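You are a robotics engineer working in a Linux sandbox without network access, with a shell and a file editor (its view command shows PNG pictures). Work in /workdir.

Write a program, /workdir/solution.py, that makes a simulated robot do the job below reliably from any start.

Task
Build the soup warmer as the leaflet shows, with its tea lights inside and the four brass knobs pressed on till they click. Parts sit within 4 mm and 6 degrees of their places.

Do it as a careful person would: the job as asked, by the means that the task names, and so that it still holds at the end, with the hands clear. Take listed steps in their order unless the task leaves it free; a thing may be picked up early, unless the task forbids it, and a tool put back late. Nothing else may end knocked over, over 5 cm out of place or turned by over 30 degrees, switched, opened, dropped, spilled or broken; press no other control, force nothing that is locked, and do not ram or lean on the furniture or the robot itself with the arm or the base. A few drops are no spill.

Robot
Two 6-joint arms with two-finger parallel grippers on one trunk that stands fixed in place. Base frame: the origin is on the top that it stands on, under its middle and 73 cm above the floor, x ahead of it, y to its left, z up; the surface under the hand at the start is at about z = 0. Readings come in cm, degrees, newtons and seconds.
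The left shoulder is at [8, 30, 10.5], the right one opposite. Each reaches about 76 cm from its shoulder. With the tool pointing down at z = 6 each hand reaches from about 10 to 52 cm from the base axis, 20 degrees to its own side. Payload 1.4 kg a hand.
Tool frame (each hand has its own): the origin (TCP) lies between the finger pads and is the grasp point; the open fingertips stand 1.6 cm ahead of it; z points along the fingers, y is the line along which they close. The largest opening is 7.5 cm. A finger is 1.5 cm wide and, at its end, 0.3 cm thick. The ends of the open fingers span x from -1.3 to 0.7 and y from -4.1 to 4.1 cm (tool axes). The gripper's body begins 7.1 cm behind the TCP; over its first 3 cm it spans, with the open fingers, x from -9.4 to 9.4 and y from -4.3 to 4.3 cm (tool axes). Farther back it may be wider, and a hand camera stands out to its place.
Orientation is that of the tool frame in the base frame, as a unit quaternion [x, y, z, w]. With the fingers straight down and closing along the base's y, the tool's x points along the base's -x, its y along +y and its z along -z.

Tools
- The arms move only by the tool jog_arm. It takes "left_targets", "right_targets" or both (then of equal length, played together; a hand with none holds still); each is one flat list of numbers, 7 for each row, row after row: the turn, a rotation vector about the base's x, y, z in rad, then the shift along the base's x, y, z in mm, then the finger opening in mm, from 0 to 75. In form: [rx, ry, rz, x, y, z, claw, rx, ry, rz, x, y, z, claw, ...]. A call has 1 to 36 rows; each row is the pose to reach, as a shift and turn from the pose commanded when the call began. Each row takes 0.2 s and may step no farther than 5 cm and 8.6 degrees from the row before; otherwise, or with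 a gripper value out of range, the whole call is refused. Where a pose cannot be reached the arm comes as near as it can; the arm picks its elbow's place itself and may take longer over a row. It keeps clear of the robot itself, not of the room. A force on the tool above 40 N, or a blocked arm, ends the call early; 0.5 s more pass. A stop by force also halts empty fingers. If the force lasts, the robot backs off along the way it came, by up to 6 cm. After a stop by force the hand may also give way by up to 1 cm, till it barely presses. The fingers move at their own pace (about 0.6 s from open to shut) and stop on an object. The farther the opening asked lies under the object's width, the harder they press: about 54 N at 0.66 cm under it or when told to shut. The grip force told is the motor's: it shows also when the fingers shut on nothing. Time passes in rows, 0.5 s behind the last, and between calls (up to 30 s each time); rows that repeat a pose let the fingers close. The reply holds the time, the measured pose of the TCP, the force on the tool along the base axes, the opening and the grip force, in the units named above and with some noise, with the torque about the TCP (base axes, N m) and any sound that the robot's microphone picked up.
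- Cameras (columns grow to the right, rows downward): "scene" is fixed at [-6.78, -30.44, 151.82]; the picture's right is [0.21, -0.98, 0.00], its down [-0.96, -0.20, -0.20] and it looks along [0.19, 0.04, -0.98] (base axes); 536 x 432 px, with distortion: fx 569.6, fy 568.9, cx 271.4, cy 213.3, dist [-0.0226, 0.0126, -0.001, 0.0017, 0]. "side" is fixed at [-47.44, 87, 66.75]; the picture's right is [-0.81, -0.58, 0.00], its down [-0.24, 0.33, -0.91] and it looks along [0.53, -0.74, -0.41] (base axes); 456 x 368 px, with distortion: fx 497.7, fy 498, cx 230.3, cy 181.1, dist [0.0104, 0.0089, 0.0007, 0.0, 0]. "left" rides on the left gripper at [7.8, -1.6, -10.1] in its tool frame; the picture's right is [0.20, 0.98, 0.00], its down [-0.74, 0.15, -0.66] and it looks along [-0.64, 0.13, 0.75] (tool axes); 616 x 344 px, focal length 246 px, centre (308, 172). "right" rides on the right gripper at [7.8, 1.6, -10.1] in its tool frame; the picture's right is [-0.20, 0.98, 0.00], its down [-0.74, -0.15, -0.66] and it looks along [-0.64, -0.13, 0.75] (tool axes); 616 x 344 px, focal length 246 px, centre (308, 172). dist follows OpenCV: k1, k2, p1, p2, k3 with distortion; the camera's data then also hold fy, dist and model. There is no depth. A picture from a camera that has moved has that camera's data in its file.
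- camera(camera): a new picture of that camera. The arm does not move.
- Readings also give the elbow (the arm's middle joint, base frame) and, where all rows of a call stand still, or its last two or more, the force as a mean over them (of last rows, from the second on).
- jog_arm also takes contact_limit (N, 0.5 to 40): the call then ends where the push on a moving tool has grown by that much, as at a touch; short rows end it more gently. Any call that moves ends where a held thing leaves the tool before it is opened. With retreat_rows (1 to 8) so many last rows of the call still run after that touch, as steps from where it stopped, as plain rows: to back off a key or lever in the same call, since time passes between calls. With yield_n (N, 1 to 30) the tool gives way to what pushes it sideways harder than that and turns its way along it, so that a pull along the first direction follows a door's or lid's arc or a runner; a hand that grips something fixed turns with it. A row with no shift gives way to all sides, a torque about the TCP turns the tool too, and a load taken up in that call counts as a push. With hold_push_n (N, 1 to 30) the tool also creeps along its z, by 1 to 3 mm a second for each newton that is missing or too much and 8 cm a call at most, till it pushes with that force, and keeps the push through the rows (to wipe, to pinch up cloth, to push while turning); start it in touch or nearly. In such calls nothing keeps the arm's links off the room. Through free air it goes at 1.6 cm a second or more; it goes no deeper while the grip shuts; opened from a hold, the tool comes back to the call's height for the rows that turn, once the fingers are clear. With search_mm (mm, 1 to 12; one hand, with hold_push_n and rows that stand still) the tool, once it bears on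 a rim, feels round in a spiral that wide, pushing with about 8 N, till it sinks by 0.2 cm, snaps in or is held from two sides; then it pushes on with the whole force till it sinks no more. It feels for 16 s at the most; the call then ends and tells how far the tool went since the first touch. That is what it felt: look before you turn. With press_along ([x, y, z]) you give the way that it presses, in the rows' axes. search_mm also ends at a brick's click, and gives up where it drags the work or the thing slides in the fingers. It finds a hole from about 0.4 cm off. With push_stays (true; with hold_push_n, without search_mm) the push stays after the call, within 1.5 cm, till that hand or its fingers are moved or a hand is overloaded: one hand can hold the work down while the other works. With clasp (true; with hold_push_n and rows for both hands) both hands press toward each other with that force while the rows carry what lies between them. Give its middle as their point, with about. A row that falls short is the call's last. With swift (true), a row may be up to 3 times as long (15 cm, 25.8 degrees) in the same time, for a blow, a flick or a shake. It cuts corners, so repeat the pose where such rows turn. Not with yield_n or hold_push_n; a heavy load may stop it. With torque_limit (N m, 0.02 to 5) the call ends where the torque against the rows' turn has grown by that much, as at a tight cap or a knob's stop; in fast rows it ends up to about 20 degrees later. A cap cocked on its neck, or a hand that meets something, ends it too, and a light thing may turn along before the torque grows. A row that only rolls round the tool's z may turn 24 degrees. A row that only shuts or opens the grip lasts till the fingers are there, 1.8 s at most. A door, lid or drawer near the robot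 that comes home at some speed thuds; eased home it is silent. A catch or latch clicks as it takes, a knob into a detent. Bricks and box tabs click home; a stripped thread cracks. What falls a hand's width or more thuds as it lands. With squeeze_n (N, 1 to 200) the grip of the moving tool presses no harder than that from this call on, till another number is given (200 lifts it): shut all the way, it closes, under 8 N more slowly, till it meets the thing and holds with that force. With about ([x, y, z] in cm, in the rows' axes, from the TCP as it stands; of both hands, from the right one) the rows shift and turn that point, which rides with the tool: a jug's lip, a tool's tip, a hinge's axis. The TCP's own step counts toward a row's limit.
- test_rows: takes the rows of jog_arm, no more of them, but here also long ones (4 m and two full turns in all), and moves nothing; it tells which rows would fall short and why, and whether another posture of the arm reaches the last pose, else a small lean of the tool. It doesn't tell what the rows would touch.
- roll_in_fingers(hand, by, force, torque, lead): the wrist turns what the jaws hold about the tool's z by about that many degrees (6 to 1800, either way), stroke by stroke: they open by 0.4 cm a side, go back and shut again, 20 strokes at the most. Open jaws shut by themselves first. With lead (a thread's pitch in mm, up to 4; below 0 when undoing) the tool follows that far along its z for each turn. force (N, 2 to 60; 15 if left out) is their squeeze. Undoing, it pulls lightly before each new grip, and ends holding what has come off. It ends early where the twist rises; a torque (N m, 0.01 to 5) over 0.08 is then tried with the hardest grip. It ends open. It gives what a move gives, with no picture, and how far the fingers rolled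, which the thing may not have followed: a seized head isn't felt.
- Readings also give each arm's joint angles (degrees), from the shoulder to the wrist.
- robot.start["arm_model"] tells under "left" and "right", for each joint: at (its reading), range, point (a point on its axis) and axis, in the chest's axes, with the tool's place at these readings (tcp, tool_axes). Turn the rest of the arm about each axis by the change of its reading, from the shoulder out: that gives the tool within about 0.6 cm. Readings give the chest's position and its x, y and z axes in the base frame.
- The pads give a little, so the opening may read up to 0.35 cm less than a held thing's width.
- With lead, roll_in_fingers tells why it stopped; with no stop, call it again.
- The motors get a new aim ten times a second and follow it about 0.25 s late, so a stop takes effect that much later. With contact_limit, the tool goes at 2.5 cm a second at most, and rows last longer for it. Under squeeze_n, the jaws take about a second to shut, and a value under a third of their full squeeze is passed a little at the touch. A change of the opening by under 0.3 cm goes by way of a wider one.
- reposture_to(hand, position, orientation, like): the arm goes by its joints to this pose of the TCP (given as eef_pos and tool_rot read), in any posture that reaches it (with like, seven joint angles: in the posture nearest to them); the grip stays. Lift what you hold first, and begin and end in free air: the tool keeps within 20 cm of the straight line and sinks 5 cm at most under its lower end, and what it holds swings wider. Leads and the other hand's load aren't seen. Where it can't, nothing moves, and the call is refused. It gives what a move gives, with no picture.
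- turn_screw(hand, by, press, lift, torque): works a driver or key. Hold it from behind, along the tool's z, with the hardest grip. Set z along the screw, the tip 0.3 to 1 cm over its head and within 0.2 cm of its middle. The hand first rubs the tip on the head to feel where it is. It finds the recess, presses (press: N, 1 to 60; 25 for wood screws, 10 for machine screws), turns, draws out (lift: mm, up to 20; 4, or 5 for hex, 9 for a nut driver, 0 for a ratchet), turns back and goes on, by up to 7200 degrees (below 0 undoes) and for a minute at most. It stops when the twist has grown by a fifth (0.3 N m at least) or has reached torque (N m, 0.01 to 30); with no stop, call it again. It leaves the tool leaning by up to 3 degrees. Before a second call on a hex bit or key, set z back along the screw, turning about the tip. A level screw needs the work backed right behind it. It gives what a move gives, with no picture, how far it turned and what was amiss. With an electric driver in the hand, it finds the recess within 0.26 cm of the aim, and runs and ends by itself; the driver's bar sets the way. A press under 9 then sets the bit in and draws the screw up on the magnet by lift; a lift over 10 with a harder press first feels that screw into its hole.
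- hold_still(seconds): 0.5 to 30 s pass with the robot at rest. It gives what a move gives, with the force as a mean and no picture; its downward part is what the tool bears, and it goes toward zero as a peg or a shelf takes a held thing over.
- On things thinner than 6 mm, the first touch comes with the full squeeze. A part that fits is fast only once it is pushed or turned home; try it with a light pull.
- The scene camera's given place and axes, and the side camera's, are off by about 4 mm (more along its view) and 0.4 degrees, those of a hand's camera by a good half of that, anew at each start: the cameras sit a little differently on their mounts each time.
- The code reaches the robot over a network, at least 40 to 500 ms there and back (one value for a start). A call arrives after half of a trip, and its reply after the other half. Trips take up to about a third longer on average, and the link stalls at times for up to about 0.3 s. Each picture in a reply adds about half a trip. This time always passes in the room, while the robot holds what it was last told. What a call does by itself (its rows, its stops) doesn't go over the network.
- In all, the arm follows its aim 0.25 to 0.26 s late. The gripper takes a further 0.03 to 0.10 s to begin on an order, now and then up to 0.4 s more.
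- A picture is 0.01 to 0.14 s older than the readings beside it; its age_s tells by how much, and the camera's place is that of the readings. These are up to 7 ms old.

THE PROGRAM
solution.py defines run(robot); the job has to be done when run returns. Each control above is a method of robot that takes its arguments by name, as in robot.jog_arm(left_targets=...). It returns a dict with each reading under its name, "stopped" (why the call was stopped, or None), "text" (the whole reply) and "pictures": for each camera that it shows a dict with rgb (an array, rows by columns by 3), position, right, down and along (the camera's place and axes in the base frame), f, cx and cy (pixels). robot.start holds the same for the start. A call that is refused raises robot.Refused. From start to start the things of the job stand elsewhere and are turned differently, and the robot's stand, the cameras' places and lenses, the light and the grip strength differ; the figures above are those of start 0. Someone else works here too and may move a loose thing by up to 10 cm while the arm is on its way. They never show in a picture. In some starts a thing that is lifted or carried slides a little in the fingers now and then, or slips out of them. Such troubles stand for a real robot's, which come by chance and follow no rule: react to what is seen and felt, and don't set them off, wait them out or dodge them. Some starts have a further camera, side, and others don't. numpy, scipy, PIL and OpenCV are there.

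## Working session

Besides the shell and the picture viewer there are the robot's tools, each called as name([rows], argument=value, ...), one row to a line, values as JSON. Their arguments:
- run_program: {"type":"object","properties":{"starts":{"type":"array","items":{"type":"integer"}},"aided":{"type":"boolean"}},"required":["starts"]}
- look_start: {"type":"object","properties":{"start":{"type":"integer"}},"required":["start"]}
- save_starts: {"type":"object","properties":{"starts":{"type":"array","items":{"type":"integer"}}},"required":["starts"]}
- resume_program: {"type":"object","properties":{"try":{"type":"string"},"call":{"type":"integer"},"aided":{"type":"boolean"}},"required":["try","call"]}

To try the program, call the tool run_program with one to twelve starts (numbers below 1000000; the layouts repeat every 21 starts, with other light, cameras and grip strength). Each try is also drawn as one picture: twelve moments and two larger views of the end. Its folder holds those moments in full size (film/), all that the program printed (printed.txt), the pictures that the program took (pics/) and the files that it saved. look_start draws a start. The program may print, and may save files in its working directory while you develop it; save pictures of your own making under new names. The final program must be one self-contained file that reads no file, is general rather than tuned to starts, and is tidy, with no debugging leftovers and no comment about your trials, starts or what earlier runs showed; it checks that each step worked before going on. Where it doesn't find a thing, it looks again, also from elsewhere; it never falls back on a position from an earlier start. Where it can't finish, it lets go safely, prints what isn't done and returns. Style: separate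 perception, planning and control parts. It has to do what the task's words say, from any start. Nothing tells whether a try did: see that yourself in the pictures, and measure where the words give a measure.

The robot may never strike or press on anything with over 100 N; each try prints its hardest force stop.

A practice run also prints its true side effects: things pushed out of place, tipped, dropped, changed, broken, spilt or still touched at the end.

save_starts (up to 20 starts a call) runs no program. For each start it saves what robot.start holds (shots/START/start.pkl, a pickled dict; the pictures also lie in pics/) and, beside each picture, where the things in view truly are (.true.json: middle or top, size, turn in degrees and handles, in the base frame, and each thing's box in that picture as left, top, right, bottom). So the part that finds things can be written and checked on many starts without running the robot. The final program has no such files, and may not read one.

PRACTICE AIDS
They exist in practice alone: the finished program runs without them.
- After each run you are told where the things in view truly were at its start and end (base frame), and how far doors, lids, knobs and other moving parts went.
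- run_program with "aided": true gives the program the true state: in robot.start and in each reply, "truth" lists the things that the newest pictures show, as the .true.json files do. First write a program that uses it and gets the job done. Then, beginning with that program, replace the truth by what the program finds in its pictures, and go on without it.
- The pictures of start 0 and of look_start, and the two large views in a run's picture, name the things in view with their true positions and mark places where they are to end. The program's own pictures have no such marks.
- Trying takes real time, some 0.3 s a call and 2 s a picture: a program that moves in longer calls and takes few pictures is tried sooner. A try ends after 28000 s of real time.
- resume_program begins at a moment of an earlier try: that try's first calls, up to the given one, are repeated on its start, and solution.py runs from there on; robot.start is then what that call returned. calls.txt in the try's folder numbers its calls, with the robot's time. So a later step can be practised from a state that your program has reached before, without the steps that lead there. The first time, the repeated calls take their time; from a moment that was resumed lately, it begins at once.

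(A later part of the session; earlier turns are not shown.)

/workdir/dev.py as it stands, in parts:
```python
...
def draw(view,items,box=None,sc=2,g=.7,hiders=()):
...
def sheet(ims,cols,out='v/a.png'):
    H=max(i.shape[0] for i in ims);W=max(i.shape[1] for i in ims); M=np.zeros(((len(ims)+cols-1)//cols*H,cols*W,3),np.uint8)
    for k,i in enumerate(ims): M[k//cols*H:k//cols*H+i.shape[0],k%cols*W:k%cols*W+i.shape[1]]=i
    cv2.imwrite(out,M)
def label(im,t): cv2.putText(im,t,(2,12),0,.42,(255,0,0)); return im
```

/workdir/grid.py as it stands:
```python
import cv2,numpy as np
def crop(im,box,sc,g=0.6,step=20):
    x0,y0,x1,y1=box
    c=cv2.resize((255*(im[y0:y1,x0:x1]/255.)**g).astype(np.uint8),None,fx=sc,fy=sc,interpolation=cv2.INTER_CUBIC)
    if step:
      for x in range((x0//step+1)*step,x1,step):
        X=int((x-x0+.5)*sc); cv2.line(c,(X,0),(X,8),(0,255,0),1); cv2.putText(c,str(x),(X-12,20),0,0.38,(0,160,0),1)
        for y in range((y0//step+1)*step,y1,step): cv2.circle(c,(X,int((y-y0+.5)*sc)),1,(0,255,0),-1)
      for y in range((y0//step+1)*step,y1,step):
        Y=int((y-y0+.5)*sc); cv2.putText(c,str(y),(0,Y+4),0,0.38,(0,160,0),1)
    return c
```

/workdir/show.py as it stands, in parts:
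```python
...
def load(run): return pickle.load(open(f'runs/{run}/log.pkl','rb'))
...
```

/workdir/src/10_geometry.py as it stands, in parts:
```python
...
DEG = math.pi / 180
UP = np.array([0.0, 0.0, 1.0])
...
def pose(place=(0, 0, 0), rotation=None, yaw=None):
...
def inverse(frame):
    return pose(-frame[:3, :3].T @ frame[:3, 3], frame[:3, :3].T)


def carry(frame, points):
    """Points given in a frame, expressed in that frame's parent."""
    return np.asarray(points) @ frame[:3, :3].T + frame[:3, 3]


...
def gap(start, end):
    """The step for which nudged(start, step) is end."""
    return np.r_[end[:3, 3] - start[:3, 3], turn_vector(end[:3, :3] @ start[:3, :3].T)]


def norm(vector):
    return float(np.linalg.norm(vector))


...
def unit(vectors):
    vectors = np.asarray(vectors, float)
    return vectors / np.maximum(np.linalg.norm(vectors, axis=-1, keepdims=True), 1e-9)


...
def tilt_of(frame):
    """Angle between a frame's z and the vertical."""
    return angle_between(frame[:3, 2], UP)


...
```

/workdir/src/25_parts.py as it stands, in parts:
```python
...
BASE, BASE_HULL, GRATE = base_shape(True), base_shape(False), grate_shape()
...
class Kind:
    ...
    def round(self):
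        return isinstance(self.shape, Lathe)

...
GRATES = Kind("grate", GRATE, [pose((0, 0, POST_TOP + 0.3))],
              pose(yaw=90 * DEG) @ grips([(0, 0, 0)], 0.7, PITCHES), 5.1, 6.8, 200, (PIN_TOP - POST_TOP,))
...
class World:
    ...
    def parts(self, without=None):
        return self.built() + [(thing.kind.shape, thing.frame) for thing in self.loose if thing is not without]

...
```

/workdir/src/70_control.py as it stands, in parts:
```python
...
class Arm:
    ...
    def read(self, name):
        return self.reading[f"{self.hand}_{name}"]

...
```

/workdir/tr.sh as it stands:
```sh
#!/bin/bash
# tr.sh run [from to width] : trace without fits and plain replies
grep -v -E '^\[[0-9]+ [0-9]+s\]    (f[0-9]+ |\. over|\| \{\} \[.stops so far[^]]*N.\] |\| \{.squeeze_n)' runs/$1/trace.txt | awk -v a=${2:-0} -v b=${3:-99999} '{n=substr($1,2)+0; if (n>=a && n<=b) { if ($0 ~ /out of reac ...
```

```bash
cd /workdir; cat calls.py; python3 calls.py 023_start19 471 510 | cut -c1-220; grep -n -A25 Traceback runs/023_start19/trace.txt | tail -22 | cut -c1-160
```

```text
import pickle,sys,numpy as np
np.set_printoptions(precision=2,suppress=True,linewidth=200)
L=pickle.load(open(f'runs/{sys.argv[1]}/log.pkl','rb'))
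for i in range(int(sys.argv[2]),int(sys.argv[3])+1):
    n,k,e=L['calls'][i-1]
    if n!='jog_arm': print(i,n); continue
    h='left' if 'left_targets' in k else 'right'; r=np.reshape(k[h+'_targets'],(-1,7))
    print(i,e['time_s'],h[0],len(r),'last',r[-1].round(1),{a:b for a,b in k.items() if 'targ' not in a},'pos',e[h+'_eef_pos'],'F',e[h+'_force'],'w',e[h+'_grip_width'],e[h+'_finger_force'],e.get('heard',''),(e['stopped'] or '')[:50])
471 camera
472 test_rows
473 632.5 l 5 last [  0.    0.   -0.  -21.1  45.9  78.7   0. ] {} pos [31.03, -19.55, 15.67] F [2.8, -4.1, 0.9] w 0.39 59.2  
474 635.7 l 13 last [  0.2   0.    1.3  96.3 305.2 -10.3   0. ] {} pos [40.5, 10.82, 15.03] F [3.0, -1.7, 0.6] w 0.39 58.6  
475 camera
476 637.1 l 1 last [ 0.   0.   0.   2.9  1.8 -6.7  0. ] {} pos [40.71, 11.1, 14.76] F [1.3, -1.8, 1.4] w 0.39 59.2  
477 637.9 l 1 last [ 0.   0.  -0.   0.8 -1.  -4.   0. ] {} pos [40.86, 11.09, 14.22] F [0.2, 0.0, 0.3] w 0.39 58.7  
478 638.7 l 1 last [-0.   0.  -0.  -0.4 -0.5  0.8  0. ] {} pos [40.87, 11.12, 14.23] F [-1.5, -0.6, -1.2] w 0.39 58.8  
479 639.6 l 1 last [-0.   0.  -0.  -0.8 -1.2  1.3  0. ] {} pos [40.7, 11.07, 14.24] F [-2.2, 2.7, -0.6] w 0.39 59.5  
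480 camera
481 640.9 l 1 last [-0.  -0.1 -0.   3.4 -2.8 -1.8  0. ] {} pos [41.15, 10.67, 14.04] F [3.2, -2.2, 0.7] w 0.39 59.4  
482 641.7 l 1 last [ 0.  -0.  -0.  -0.7  0.7  0.1  0. ] {} pos [40.99, 10.7, 13.93] F [1.6, -0.5, 0.4] w 0.39 58.8  
483 642.5 l 1 last [-0.  -0.  -0.   0.5  0.9  1.3  0. ] {} pos [41.04, 10.74, 13.94] F [1.1, -1.3, -0.6] w 0.39 59.0  
484 camera
485 643.9 l 1 last [-0.  -0.   0.   0.7  1.4  0.3  0. ] {} pos [41.05, 10.79, 14.04] F [0.7, -1.6, 0.5] w 0.39 58.6  
486 644.9 l 1 last [ 0.   0.   0.   0.6  0.9 -0.7  0. ] {} pos [41.07, 10.91, 14.01] F [3.2, -3.3, 1.4] w 0.39 59.1  
487 647.0 l 7 last [ -0.    0.    0.    0.4  -0.3 -13.4   0. ] {} pos [41.13, 10.89, 13.82] F [-0.2, -0.2, 6.1] w 0.39 59.3  
488 648.8 l 6 last [  0.    0.    0.   -0.2  -0.1 -11.5   0. ] {} pos [41.38, 10.73, 13.82] F [-3.7, 0.1, 8.4] w 0.39 59.2  
489 camera
490 650.1 l 1 last [ 0.   0.   0.  -0.1 -1.7 15.1  0. ] {} pos [41.2, 10.82, 13.91] F [-5.4, 3.4, -1.7] w 0.39 59.0  
491 651.0 l 1 last [ 0.   0.   0.   3.1 -1.4  5.6  0. ] {} pos [41.52, 10.64, 14.04] F [-3.1, 2.4, -1.8] w 0.39 59.0  
492 camera
493 652.2 l 1 last [ 0.  -0.   0.  -4.6  2.6 -0.4  0. ] {} pos [41.48, 10.69, 14.04] F [2.5, -2.3, 1.1] w 0.39 59.4  
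494 653.0 l 1 last [ 0.   0.   0.  -4.2  2.1 -0.4  0. ] {} pos [40.96, 10.93, 13.93] F [1.3, -0.4, -0.8] w 0.39 58.9  
495 653.9 l 1 last [ 0.  -0.  -0.   0.6 -0.2  0.4  0. ] {} pos [40.91, 10.93, 13.9] F [1.8, -0.9, 0.1] w 0.39 58.4  
496 654.7 l 1 last [ 0.  -0.   0.   1.5 -0.3  1.   0. ] {} pos [40.94, 10.97, 13.9] F [0.1, -0.4, 0.8] w 0.39 59.2  
497 camera
498 655.9 l 1 last [ 0.  -0.  -0.   1.2 -1.   0.1  0. ] {} pos [40.93, 10.95, 13.91] F [-0.8, 0.9, -0.5] w 0.39 59.1  
499 656.8 l 1 last [ 0.  -0.  -0.   1.3 -0.8 -0.   0. ] {} pos [40.93, 10.83, 13.89] F [-4.5, 3.7, -3.8] w 0.39 59.6  
500 657.6 l 1 last [-0.  -0.   0.   1.3  0.4  0.2  0. ] {} pos [41.01, 11.0, 13.94] F [-1.6, 1.1, -2.2] w 0.39 58.6  
501 658.4 l 1 last [-0.  -0.   0.   0.5 -1.3 -0.3  0. ] {} pos [41.17, 10.82, 13.93] F [-1.6, 0.6, 0.2] w 0.39 59.1  
502 659.3 l 1 last [ 0.   0.  -0.  -0.7  0.3 -0.1  0. ] {} pos [41.14, 10.82, 13.94] F [1.4, -1.5, 1.0] w 0.39 58.8  
503 660.1 l 1 last [ 0.   0.  -0.  -0.8  0.5 -0.3  0. ] {} pos [41.13, 10.8, 13.92] F [0.6, 1.0, 0.6] w 0.39 58.8  
504 661.0 l 1 last [ 0.   0.  -0.  -0.7  0.7 -0.1  0. ] {} pos [41.18, 10.88, 13.96] F [1.6, -1.1, 0.2] w 0.39 59.7  
505 661.8 l 1 last [ 0.   0.  -0.  -1.2 -0.1 -0.5  0. ] {} pos [41.07, 10.89, 13.93] F [1.2, -1.3, 0.7] w 0.39 59.0  
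506 663.8 l 7 last [  0.    0.   -0.   -0.1  -0.2 -13.2   0. ] {} pos [41.12, 10.91, 13.85] F [-0.3, -0.5, 6.8] w 0.39 58.8  
507 665.9 l 7 last [  0.    0.    0.   -0.6  -0.4 -12.4   0. ] {} pos [41.09, 10.86, 13.75] F [-4.2, 1.2, 8.1] w 0.39 58.7  
508 camera
509 667.2 l 1 last [ 0.   0.   0.   0.4  0.  19.   0. ] {} pos [40.71, 11.15, 13.79] F [-1.5, 0.7, 0.9] w 0.39 59.1  
510 668.0 l 1 last [-0.  -0.   0.   4.5 -2.8  5.9  0. ] {} pos [41.39, 10.66, 14.05] F [-2.6, 1.0, -0.4] w 0.39 59.3  
588-  File "solution.py", line 2061, in run
589-    builder.build()
590-    ~~~~~~~~~~~~~^^
591-  File "solution.py", line 2047, in build
592-    self.fill(kind)
593-    ~~~~~~~~~^^^^^^
594-  File "solution.py", line 2032, in fill
595-    self.recover()
596-    ~~~~~~~~~~~~^^
597-  File "solution.py", line 2136, in g
598-    try: return f(s,*a,**k)
599-                ~^^^^^^^^^^
600-  File "solution.py", line 2009, in recover
601-    self.set_down(self.planner.refuge(load.move, inverse(load.held)))
602-    ~~~~~~~~~~~~~^^^^^^^^^^^^^^^^^^^^^^^^^^^^^^^^^^^^^^^^^^^^^^^^^^^^
603-  File "solution.py", line 2136, in g
604-    try: return f(s,*a,**k)
605-                ~^^^^^^^^^^
606-  File "solution.py", line 1972, in set_down
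607-    self.crew.travel(arm, arm.limb.solve(raised(goal, HOVER))[0], load.balls)
608-    ~~~~~~~~~~~~~~~~^^^^^^^^^^^^^^^^^^^^^^^^^^^^^^^^^^^^^^^^^^^^^^^^^^^^^^^^^
609-  File "solution.py", line 2136, in g
```

```bash
cd /workdir; awk '{n=substr($1,2)+0; if (n>=471 && n<=492) print}' runs/023_start19/trace.txt | cut -c1-220 | head -50; cat show.py
```

```text
[471 630s]    f307 SHORT_TILE sup 0.20 n127 d1.3 at [ 31.94 -22.24   7.16] T1 moved [-0.1  0.5 -1.   0.5  0.2 -0. ]
[471 630s]    f308 SHORT_TILE sup 0.29 n133 d2.2 at [ 31.91 -22.05   6.59] T2 moved [-0.4  2.4 -6.7 -2.1  0.3  0.4]
[471 630s]    f309 SHORT_TILE sup 0.39 n138 d1.4 at [ 31.92 -22.03   6.35] T7 moved [-0.2  3.8 -7.1  0.1  0.5  0.4]
[471 630s]    f310 SHORT_TILE sup 0.24 n132 d2.3 at [ 31.92 -22.49   6.99] T9 moved [-0.3 -3.  -4.9  1.   0.   0.4]
[471 630s] seat 1
[475 636s]    f311 SHORT_TILE sup 0.24 n143 d1.1 at [37.66 11.5  13.7 ] T0 moved [-0.6 -0.3 -1.2 -0.8 -0.9  0.1]
[475 636s]    f312 SHORT_TILE sup 0.26 n142 d1.8 at [37.61 11.51 13.74] T1 moved [-1.1 -0.2 -0.8 -1.  -1.9  0.3]
[475 636s]    f313 SHORT_TILE sup 0.27 n141 d1.7 at [37.58 11.52 13.86] T4 moved [-3.6  0.5  3.1  0.3  3.2  0.2]
[475 636s]    f314 SHORT_TILE sup 0.30 n116 d1.7 at [37.22 11.56 14.11] T5 moved [-3.1 -0.1 -0.  -1.7 -3.7  0.9]
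[475 636s]    f315 BASE sup 0.90 n137 d0.6 at [35.23  2.11 -0.01] T0 moved [ 1.4  0.2 -0.1  0.1  0.   0.5]
[480 640s]    f316 SHORT_TILE sup 0.33 n144 d1.1 at [37.83 11.86 12.84] T0 moved [-0.8  0.4 -0.4 -0.3 -0.5  0.4]
[480 640s]    f317 SHORT_TILE sup 0.37 n126 d1.7 at [37.74 11.87 12.93] T1 moved [-1.8  0.4  0.6 -0.2 -0.8  0.5]
[480 640s]    f318 SHORT_TILE sup 0.42 n155 d1.7 at [38.48 11.8  11.72] T10 moved [ 3.3  0.3 -8.8  0.3 -2.9 -0.2]
[480 640s]    f319 SHORT_TILE sup 0.57 n82 d1.6 at [37.48 11.89 13.25] T6 moved [-2.5  0.1  0.7 -0.7 -2.7  1.1]
[480 640s]    f320 BASE sup 0.89 n141 d0.6 at [35.12  2.04 -0.06] T0 moved [-1.1 -0.7 -0.6  0.2 -0.1 -0.2]
[480 640s]    . over [ 1.6  4.3  3.8  5.8 -0.3  1.7]
[484 642s]    f321 SHORT_TILE sup 0.48 n83 d1.2 at [37.87 11.58 12.84] T0 moved [-0.3  0.1  0.  -0.   0.   0.1]
[484 642s]    f322 SHORT_TILE sup 0.51 n80 d1.4 at [37.69 11.61 13.  ] T0 moved [-2.1  0.4  1.7 -0.2 -0.1  0.2]
[484 642s]    f323 SHORT_TILE sup 0.34 n124 d1.8 at [38.04 11.56 12.64] T6 moved [-0.7  0.4  1.2  0.7  1.5 -0.4]
[484 642s]    f324 SHORT_TILE sup 0.49 n80 d1.6 at [37.79 11.58 13.1 ] T0 moved [ 0.6 -0.4 -0.8 -2.9 -7.9 -0.2]
[484 642s]    f325 BASE sup 0.86 n111 d0.6 at [35.19  2.13 -0.05] T0 moved [ 0.7  0.8 -0.5  0.2 -0.   0.2]
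[484 642s]    . over [-1.3 -0.1 -0.5  0.2 -0.2 -0.2]
[489 649s]    f326 SHORT_TILE sup 0.46 n84 d1.0 at [38.26 11.55 12.68] T2 moved [-0.1  0.1  0.2 -0.3 -0.2 -0.1]
[489 649s]    f327 SHORT_TILE sup 0.49 n83 d1.5 at [38.23 11.54 12.82] T4 moved [-0.4  0.   1.6 -0.8 -1.6 -0.3]
[489 649s]    f328 SHORT_TILE sup 0.34 n129 d1.7 at [38.52 11.51 12.28] T9 moved [ 0.3  0.3 -0.7  0.5  0.4 -0.6]
[489 649s]    f329 SHORT_TILE sup 0.47 n78 d1.5 at [38.04 11.57 13.07] T2 moved [-0.5 -0.2  0.7 -3.  -7.6 -0.2]
[489 649s]    f330 BASE sup 0.88 n86 d0.7 at [35.21  2.15 -0.13] T0 moved [ 0.2  0.3 -1.3  0.2 -0.   0. ]
[489 649s]    . in [ 3.8 -0.9 81.9 -0.5 -2.3 -0.2] 7.0 8.39
[492 651s]    f331 SHORT_TILE sup 0.47 n84 d1.0 at [38.32 11.48 12.97] T0 moved [-0.1  0.   0.1 -0.1 -0.2  0. ]
[492 651s]    f332 SHORT_TILE sup 0.42 n100 d1.6 at [38.3  11.47 13.13] T2 moved [-0.3 -0.1  1.6 -0.8 -2.1 -0.3]
[492 651s]    f333 SHORT_TILE sup 0.32 n126 d1.9 at [38.53 11.45 12.67] T5 moved [-0.   0.3  0.3  1.   2.1 -0.3]
[492 651s]    f334 SHORT_TILE sup 0.43 n74 d3.5 at [38.26 11.46 13.27] T1 moved [ 0.9 -0.5 -0.5 -2.6 -7.1 -0.2]
[492 651s]    f335 BASE sup 0.88 n97 d0.6 at [35.2   2.12 -0.08] T0 moved [-0.1 -0.3 -0.8  0.2 -0.   0.1]
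# show.py run fitnumbers... [r=radius] [c=cols] [s=scale]
exec(open('/workdir/dev.py').read())
def load(run): return pickle.load(open(f'runs/{run}/log.pkl','rb'))
def view_of(run,L,v):
    (n,c),frame,cov=v; off=L.get('offset',0); fs=sorted(glob.glob(f'runs/{run}/pics/*_{c}.png'),key=lambda f:int(f.split('/')[-1].split('_')[0]))
    fs=[f for f in fs if int(f.split('/')[-1].split('_')[0])>0]; ks=[i+1 for i,x in enumerate(L['calls']) if x[0]=='camera' and x[1]['camera']==c]
    p=dict(L['calls'][n-1][2]['picture']); p['rgb']=cv2.imread(fs[len(fs)-len(ks)+ks.index(n)])[:,:,::-1].copy(); V=View(p); V.frame=frame; V.covered=cv2.imdecode(cov,0); return V
def parts(run,L,i):
    f=L['fits'][i]; return f,globals()[f['shape']],[view_of(run,L,v) for v in f['views']],[(globals()[a],b) for a,b in f['hiders']]
if __name__=='__main__' and sys.argv[0].endswith('show.py'):
    o=dict(a.split('=') for a in sys.argv[1:] if '=' in a); ims=[]; r=int(o.get('r',60)); sc=float(o.get('s',2.5))
    for a in [a for a in sys.argv[1:] if '=' not in a]:
        if 'start' in a: run=a; L=load(run); continue
        f,S,V,H=parts(run,L,int(a)); F=f['F'][0]
        for v in V: ims.append(label(draw(v,[(S,F)] if 'raw' not in o else [],around(v,F[:3,3],r) if r else None,sc,float(o.get('g',.8)),H),f"{a} {f['shape']} {f['F'][1]:.2f}"))
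    sheet(ims,int(o.get('c',4)))
```

```bash
cd /workdir; OMP_NUM_THREADS=1 python3 show.py 023_start19 307 309 321 326 r=0 s=1.3 c=2; cat t_true.py; python3 t_true.py 023_start19 short 463 492 | head -20
```

```text
import pickle,sys
L=pickle.load(open(f'/workdir/runs/{sys.argv[1]}/log.pkl','rb')); last={}
# prints when things truly moved: t_true.py run name-part a b
for n in range(int(sys.argv[3]),min(int(sys.argv[4]),len(L['calls']))+1):
    if L['calls'][n-1][0]=='camera':
        T=[(t['centre'],t['yaw'],t['tilt']) for t in L['calls'][n-1][2].get('truth',[]) if sys.argv[2] in t['name']]
        new=[t for t in T if str(t) not in last]
        if new: print(n,new)
        last.update({str(t):1 for t in T})
463 [([32.0, -22.8, 3.7], -92.0, 0), ([32.8, -8.2, 4.6], -16.0, 0)]
471 [([32.1, -23.3, 5.1], -92.0, 18)]
475 [([38.6, 10.6, 12.5], -17.0, 11)]
480 [([38.9, 11.0, 11.7], -16.0, 10)]
484 [([39.4, 10.5, 11.4], -18.0, 15)]
489 [([39.8, 10.5, 11.3], -18.0, 17)]
492 [([39.9, 10.4, 11.5], -18.0, 15)]
```

View /workdir/v/a.png

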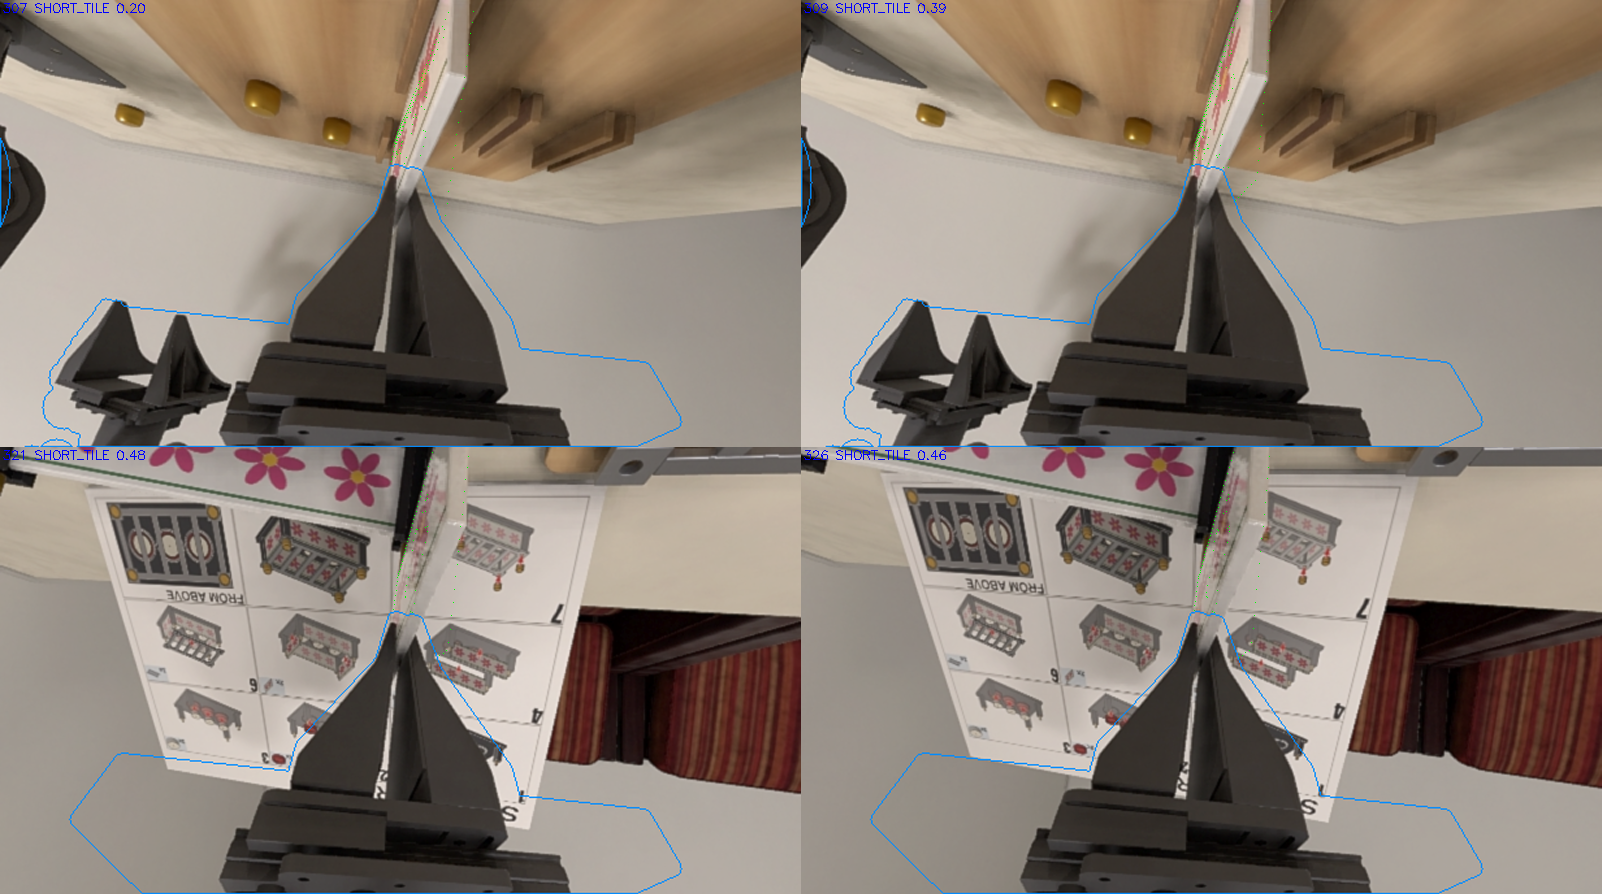

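```bash
cd /workdir; python3 calls.py 023_start19 463 471 | cut -c1-200; awk '{n=substr($1,2)+0; if (n>=463 && n<=471) print}' runs/023_start19/trace.txt | cut -c1-200 | head; ./tr.sh 023_start3 380 760 130 | grep -v -E "examine|confirm" | head -90
```

```text
463 camera
464 test_rows
465 624.8 l 6 last [  -0.     0.     0.1   -8.1 -100.2  -52.    22. ] {} pos [33.07, -24.07, 7.7] F [5.8, -9.0, 1.6] w 3.71 0.0  
466 camera
467 626.6 l 4 last [  0.   -0.    0.    0.1  -1.5 -28.8  22. ] {} pos [33.18, -24.19, 5.09] F [-3.0, 3.6, -0.8] w 2.22 0.0  
468 627.4 l 1 last [ 0.  -0.   0.  -1.  -0.3 -4.7 22. ] {} pos [33.08, -24.16, 4.56] F [2.2, -2.8, 0.1] w 2.22 0.1  
469 628.4 l 1 last [0. 0. 0. 0. 0. 0. 0.] {'squeeze_n': 200} pos [32.96, -24.17, 4.55] F [1.1, -1.5, 1.2] w 0.42 59.0  
470 630.1 l 5 last [ 0.   0.  -0.   0.3  0.5 40.   0. ] {} pos [33.18, -23.94, 8.27] F [5.7, -8.7, 1.6] w 0.43 58.6  
471 camera
[463 621s]    f302 BOARD sup 0.00 n0 d4.3 at [32.74 31.01  0.  ] T0 moved [0. 0. 0. 0. 0. 0.]
[463 621s]    f303 BOARD sup 0.88 n203 d1.3 at [ 31.62 -29.01  -0.04] T0 moved [ 2.3  0.4 -0.4  0.  -0.  -0.3]
[463 621s]    f304 SHORT_TILE sup 0.96 n258 d1.5 at [ 31.83 -22.25   3.7 ] T0 moved [ 5.3 -4.7 -0.   0.   0.  -0.2]
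[463 621s]    f305 SHORT_TILE sup 0.97 n258 d1.7 at [ 31.84 -22.31   3.54] T0 moved [ 0.1 -0.6 -1.6  0.1  0.1 -0. ]
[463 621s]    -> truth [32.0, -22.8, 3.7] y-92.0 T0 short tile[ 31.8 -22.3   3.7]T0l-0.16
[463 621s] pick left short tile[ 31.8 -22.3   3.7]T0l c5.7 ->1 [37.9 11.7  4.6]T0 pitch45
[466 625s]    f306 SHORT_TILE sup 0.70 n133 d0.9 at [ 31.82 -22.48   3.62] T0 moved [-0.2 -1.7  0.8 -0.2  0.1 -0.2]
[469 628s]    | {'squeeze_n': 200} []  [1.1, -1.5, 1.2] 0.42 59.0
[471 630s]    f307 SHORT_TILE sup 0.20 n127 d1.3 at [ 31.94 -22.24   7.16] T1 moved [-0.1  0.5 -1.   0.5  0.2 -0. ]
[471 630s]    f308 SHORT_TILE sup 0.29 n133 d2.2 at [ 31.91 -22.05   6.59] T2 moved [-0.4  2.4 -6.7 -2.1  0.3  0.4]
[390] . in [-1.1 -1.1 76.8 1. -0.8 0.4] 7.0 7.82
[400] . in [-2.1 -1.7 77.3 0.9 -1. 0.4] 7.0 7.9
[413] . in [-2.7 -5. 69.2 -0.8 -0.1 0.4] 7.0 6.93
[427] . in [-3.1 -2.5 76.7 0.9 -0.6 0.3] 7.0 7.77
[436] . in [-3.7 -2.3 76.1 0.9 -0.4 0.4] 7.0 7.68
[446] . in [-4.1 -2.2 76.1 0.7 -0.5 0.6] 7.0 7.7
[459] . in [-4.6 -5.8 69.7 -0.3 0.5 -0. ] 7.0 7.06
[475] . in [-3.2 -2. 76.1 1. -0.5 0.3] 7.0 7.7
[477] TROUBLE a long tile does not go into its seat
[477] -> truth [41.6, 23.3, 13.4] y-75.0 T0 NOT
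[477] recover
[478] set_down
[495] -> truth [42.5, -8.7, 3.7] y-91.0 T0 long tile[43.2 -9.6 3.8]T0l-0.21
[495] pick left long tile[43.2 -9.6 3.8]T0l c3.5 ->0 [42.8 21.7 4.6]T0 pitch20
[508] seat 0
[520] . in [-0.9 0.7 77.1 0.5 -0.3 -0.1] 7.0 7.76
[530] . in [-1.9 -0.6 75.9 1.1 -0.4 0.1] 7.0 7.66
[546] . in [-2.6 -2.1 76.4 1. -0.6 0.3] 7.0 7.74
[562] . in [1.5 -2. 71.7 1. -0.9 -0.6] 7.0 7.33
[573] . in [0.8 -4.7 58.2 0. -0.3 -0. ] 5.3 5.87
[591] . in [-2.9 -1.6 76.9 1.2 -0.8 0.5] 7.0 7.83
[602] . in [-3.7 -6. 71.1 -0.4 -0.1 -0.1] 7.0 7.14
[604] TROUBLE a long tile cannot be seated as it is held
[604] -> truth [41.3, 23.1, 13.8] y-75.0 T2 NOT
[604] recover
[605] set_down
[621] -> truth [42.5, -8.5, 3.7] y-92.0 T0 long tile[43.2 -9.4 3.9]T0l-0.28
[621] pick left long tile[43.2 -9.4 3.9]T0l c3.4 ->0 [42.8 21.7 4.6]T0 pitch20
[633] seat 0
[648] . in [-1.5 -0.8 76.7 0.9 -0.7 0.6] 7.0 7.79
[661] . in [-1.2 0.6 77.6 1. -0.8 0.2] 7.0 7.89
[675] . in [1.8 -2. 70.6 0.4 -0.9 -0.3] 7.0 7.21
[686] . in [3.3 -0.8 54.1 0.3 -1.1 -0.5] 5.3 5.59
[689] . in [3.9 0.8 36.1 0.3 -1.3 -0.2] 3.8 3.82
[691] . in [4.4 1.1 0.7 0.3 -0.7 0. ] -0.15 0.19
[697] -> truth [41.9, 22.6, 4.6] y-74.0 T0 SEATED
[703] -> truth [31.5, -2.2, 3.7] y-91.0 T0 short tile[32.2 -3.1 3.7]T0l-0.06 short tile[32.3 -17. 3.7]T0
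[703] pick left short tile[32.2 -3.1 3.7]T0l c1.0 ->1 [35. 29.9 4.6]T0 pitch15
[713] seat 1
[728] . in [0.7 1.5 70.4 0. -0. 0.1] 7.0 7.04
[732] . in [0.1 0.5 53.6 0.1 0.2 -0. ] 5.3 5.38
[734] . in [0.3 0.4 38.3 -0. -0.2 -0.1] 3.8 3.85
[736] . in [1.1 -0.1 -0.3 -0.3 -0.2 -0.2] -0.15 -0.01
[742] -> truth [34.0, 30.7, 4.6] y16.0 T0 SEATED
[748] -> truth [31.1, -15.8, 3.7] y-91.0 T0 short tile[31.9 -16.7 3.7]T0l-0.23
[748] pick left short tile[31.9 -16.7 3.7]T0l c1.6 ->0 [40. 10.6 4.6]T0 pitch25
[757] seat 0
```

```bash
cd /workdir; cat > t_tl.py <<'EOF'
exec(open('show.py').read().split("if __name__")[0])
def trows(run,kind,name):
    L=load(run); out=[]
    for i,f in enumerate(L['fits']):
        if f['shape']!='BASE' or not f['hiders'] or f['hiders'][-1][0]!=kind or L['fits'][i-1]['shape']!=kind or L['fits'][i-1]['axes'] is None or L['fits'][i-1]['n']!=f['n']: continue
        T=L['calls'][f['n']-1][2].get('truth',[]); b=[t for t in T if t['name']=='warmer base']; k=[t for t in T if name in t['name']]
        if not b or not k: continue
        B=f['F'][0]; K=f['hiders'][-1][1]; Bt=pose(b[0]['centre'][:2]+[0],yaw=b[0]['yaw']*DEG); Bt=min(Bt@GRATES.spins,key=lambda F:norm(gap(B,F)[3:]))
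        S=inverse(B)@K; seen=S[:3,3]; true=min((carry(inverse(Bt),np.array(t['centre'])) for t in k),key=lambda p:norm(p-seen))
        eye=carry(inverse(B),f['views'][0][1][:3,3]); u=unit(S[:3,0]*(1,1,0)); u=u*np.sign(u@(seen-eye)); R=np.array([u,np.cross(UP,u),UP])
        sup=max(L['fits'][j]['F'][1] for j in range(i-4,i) if L['fits'][j]['shape']==kind)
        out.append((f['n'],f['views'][0][0][1],i,seen,true,R,sup,f['F'][1],f['F'][2],np.degrees(np.arcsin(-f['views'][0][1][2,2]))))
    return L,out
if sys.argv[0].endswith('t_tl.py'):
 for run in sys.argv[1:]:
  for kind,name in (('LONG_TILE','long'),('SHORT_TILE','short')):
    L,out=trows(run,kind,name); G=[]
    for r in out:
        if r[3][2]<10: continue
        if G and r[0]-G[-1][-1][0]<22: G[-1].append(r)
        else: G.append([r])
    for g in G:
        e=np.array([r[5]@(r[3]-r[4]) for r in g])*10; print(run,name,g[0][0],g[0][1][0],len(g),'f',g[0][2],'err',e.mean(0).round(1),'sd',e.std(0).round(1),'sup %.2f base %.2f n%d cam %d'%tuple(np.mean([r[6:] for r in g],0)))
EOF
ls runs | tail -32 | tr '\n' ' '; OMP_NUM_THREADS=1 python3 t_tl.py 023_start3 023_start19 022_start14 022_start19 021_start1 020_start18 020_start5
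```

```text
016_start11 016_start13 016_start14 016_start17 016_start4 016_start5 016_start6 016_start7 016_start8 016_start9 017_start17 018_start17 019_start1 019_start11 019_start12 019_start14 019_start15 019_start16 019_start18 019_start19 019_start3 019_start6 019_start8 019_start9 020_start18 020_start5 021_start1 021_start14 022_start14 022_start19 023_start19 023_start3 023_start3 long 308 l 5 f 155 err [ 1.2  0.7 -1.1] sd [0.2 0.2 0.3] sup 0.84 base 0.91 n289 cam 34
023_start3 long 358 l 29 f 201 err [ 3.9  1.4 -3. ] sd [0.6 0.3 1.1] sup 0.74 base 0.86 n229 cam 22
023_start3 long 513 l 21 f 355 err [ 3.3  1.7 -4.9] sd [0.4 0.3 0.5] sup 0.80 base 0.87 n229 cam 27
023_start3 long 638 l 11 f 469 err [ 3.4  1.5 -4.7] sd [0.7 0.4 1. ] sup 0.79 base 0.88 n229 cam 27
023_start3 short 718 l 4 f 547 err [-0.3 -0.3  0.7] sd [0.1 0.3 0.3] sup 0.68 base 0.91 n238 cam 34
023_start3 short 761 l 10 f 595 err [ 3.3 -0.3 -1.5] sd [0.3 0.3 0.4] sup 0.65 base 0.84 n313 cam 26
023_start19 long 302 r 5 f 156 err [ 0.2 -0.7 -1.5] sd [0.4 0.5 0.4] sup 0.80 base 0.93 n255 cam 39
023_start19 long 360 r 8 f 204 err [ 1.5  0.  -3.7] sd [0.9 0.9 1.9] sup 0.65 base 0.79 n223 cam 38
023_start19 short 430 r 4 f 267 err [ 1.5  0.4 -0.8] sd [0.4 0.2 0.3] sup 0.67 base 0.92 n235 cam 39
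023_start19 short 475 l 28 f 315 err [-10.5  -0.7  16. ] sd [1.4 0.4 1.2] sup 0.53 base 0.89 n112 cam 8
022_start14 long 359 l 5 f 140 err [ 1.6  0.8 -1.5] sd [0.4 0.1 0.2] sup 0.83 base 0.93 n279 cam 34
022_start14 long 407 l 4 f 188 err [ 4.1  1.1 -2.8] sd [0.4 0.8 0.4] sup 0.86 base 0.92 n144 cam 24
022_start14 short 458 l 9 f 236 err [ 0.6 -0.3 -1.6] sd [0.3 0.3 0.3] sup 0.67 base 0.91 n172 cam 34
022_start14 short 518 l 4 f 309 err [ 2.   0.1 -1.4] sd [0.2 0.4 0.5] sup 0.64 base 0.89 n74 cam 23
022_start19 long 293 r 6 f 150 err [ 0.5 -0.8 -1.8] sd [0.3 0.3 0.3] sup 0.75 base 0.93 n259 cam 38
022_start19 long 343 r 8 f 203 err [ 2.8  2.4 -2.8] sd [1.6 1.9 0.7] sup 0.60 base 0.77 n119 cam 39
022_start19 short 410 r 9 f 269 err [ 1.7  0.1 -1.8] sd [0.3 0.2 0.4] sup 0.70 base 0.92 n118 cam 39
022_start19 short 512 l 4 f 355 err [ 0.4  0.3 -0.1] sd [0.2 0.3 0.2] sup 0.47 base 0.90 n94 cam 8
021_start1 long 278 l 4 f 140 err [ 1.   0.3 -2.1] sd [0.1 0.3 0.3] sup 0.82 base 0.93 n297 cam 29
021_start1 long 325 l 6 f 188 err [ 1.3  0.1 -2.4] sd [1.  0.4 0.7] sup 0.80 base 0.91 n149 cam 18
021_start1 short 379 l 4 f 241 err [ 0.8  0.3 -1.4] sd [0.3 0.3 0.4] sup 0.66 base 0.92 n176 cam 33
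021_start1 short 434 l 5 f 289 err [ 0.6  0.5 -0.5] sd [0.5 0.2 0.3] sup 0.60 base 0.87 n87 cam 18
020_start18 long 381 l 2 f 181 err [ 1.1 -0.4 -0.9] sd [0.4 0.1 0. ] sup 0.67 base 0.93 n282 cam 29
020_start18 long 425 l 2 f 217 err [ 1.  -0.2  0.1] sd [0.4 0.4 0.1] sup 0.62 base 0.89 n163 cam 19
020_start18 short 459 r 2 f 253 err [ 0.7 -0.5 -0.6] sd [0.4 0.2 0.4] sup 0.61 base 0.85 n159 cam 29
020_start18 short 499 l 2 f 289 err [ 1.   0.7 -0.3] sd [0.2 0.1 0.2] sup 0.60 base 0.83 n72 cam 34
020_start5 long 285 r 19 f 158 err [0.2 0.3 2.1] sd [2.7 0.8 3.3] sup 0.64 base 0.82 n246 cam 0
020_start5 long 406 r 2 f 267 err [ 1.2 -0.7 -1.9] sd [0.4 0.1 0. ] sup 0.76 base 0.95 n160 cam 44
020_start5 long 447 r 3 f 305 err [ 0.3 -0.8 -0.7] sd [0.2 0.2 0.1] sup 0.79 base 0.80 n165 cam 39
020_start5 short 486 r 2 f 343 err [-0.1 -0.  -1.9] sd [0.1 0.4 0.3] sup 0.69 base 0.83 n197 cam 38
020_start5 short 522 r 2 f 381 err [ 1.7 -0.1 -1.7] sd [0.1 0.3 0.2] sup 0.72 base 0.80 n67 cam 38
```

```bash
cd /workdir; cat > t_x.py <<'EOF'
exec(open('t_tl.py').read().split("if sys.argv[0]")[0])
run=sys.argv[1]; L=load(run); ims=[]
for i in map(int,sys.argv[2:]):
    f,S,V,H=parts(run,L,i); v=V[0]
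    ims.append(label(draw(v,[(BASE,f['F'][0]),H[-1]],None,1.35,.8,[]),f"{i} {f['F'][1]:.2f}"))
    print(i,f['F'][0][:3,3].round(2),'tilt',round(tilt_of(f['F'][0])/DEG,2),[h[0] for h in f['hiders']], f.keys())
sheet(ims,2)
EOF
OMP_NUM_THREADS=1 python3 t_x.py 023_start3 206 360 474 600; cat dev.py | head -60
```

```text
206 [37.49 20.22 -0.05] tilt 0.32 ['CUP', 'CUP', 'CUP', 'LIGHT', 'LIGHT', 'LIGHT', 'GRATE', 'SHORT_TILE', 'SHORT_TILE', 'KNOB', 'KNOB', 'KNOB', 'KNOB', 'LONG_TILE'] dict_keys(['n', 'shape', 'guess', 'spread', 'reach', 'hiders', 'F', 'axes', 'views'])
360 [37.53 20.36  0.07] tilt 0.35 ['CUP', 'CUP', 'CUP', 'LIGHT', 'LIGHT', 'LIGHT', 'GRATE', 'SHORT_TILE', 'SHORT_TILE', 'KNOB', 'KNOB', 'KNOB', 'KNOB', 'LONG_TILE'] dict_keys(['n', 'shape', 'guess', 'spread', 'reach', 'hiders', 'F', 'axes', 'views'])
474 [37.49 20.34  0.01] tilt 0.27 ['CUP', 'CUP', 'CUP', 'LIGHT', 'LIGHT', 'LIGHT', 'GRATE', 'SHORT_TILE', 'SHORT_TILE', 'KNOB', 'KNOB', 'KNOB', 'KNOB', 'LONG_TILE'] dict_keys(['n', 'shape', 'guess', 'spread', 'reach', 'hiders', 'F', 'axes', 'views'])
600 [37.51 20.46 -0.09] tilt 0.2 ['CUP', 'CUP', 'CUP', 'LIGHT', 'LIGHT', 'LIGHT', 'GRATE', 'KNOB', 'KNOB', 'KNOB', 'KNOB', 'SHORT_TILE'] dict_keys(['n', 'shape', 'guess', 'spread', 'reach', 'hiders', 'F', 'axes', 'views'])
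import os,glob,pickle,time,sys,json
for f in sorted(glob.glob('/workdir/src/*.py')): exec(compile(open(f).read(),f,'exec'))
from grid import crop
np.set_printoptions(precision=2,suppress=True,linewidth=170)
def draw(view,items,box=None,sc=2,g=.7,hiders=()):
    h,w=view.covered.shape; box=box or (0,0,w,h); pad=200
    im=view.colours[:,:,::-1].clip(0,255).astype(np.uint8).copy()
    cs,_=cv2.findContours(view.covered,cv2.RETR_LIST,cv2.CHAIN_APPROX_NONE); cv2.drawContours(im,cs,-1,(255,120,0),1)
    im=cv2.copyMakeBorder(im,pad,pad,pad,pad,0); b=[int(x)+pad for x in box]
    c=crop(im,b,sc,g,0)
    for shape,frame in items:
        P=carry(frame,shape.outline(carry(inverse(frame),view.eye),1/view.focal[0])[0])
        if len(P):
          for u,v in view.project(P[view.sees(P,hiders)]): cv2.circle(c,(int((u-int(box[0])+.5)*sc),int((v-int(box[1])+.5)*sc)),1 if sc>2.5 else 0,(0,255,0),-1)
    return c
def around(view,p,r):
    u=np.clip(view.project(np.array(p)[None])[0],0,view.covered.shape[::-1]).astype(int); return (u[0]-r,u[1]-r,u[0]+r,u[1]+r)
def sheet(ims,cols,out='v/a.png'):
    H=max(i.shape[0] for i in ims);W=max(i.shape[1] for i in ims); M=np.zeros(((len(ims)+cols-1)//cols*H,cols*W,3),np.uint8)
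    for k,i in enumerate(ims): M[k//cols*H:k//cols*H+i.shape[0],k%cols*W:k%cols*W+i.shape[1]]=i
    cv2.imwrite(out,M)
def label(im,t): cv2.putText(im,t,(2,12),0,.42,(255,0,0)); return im
```

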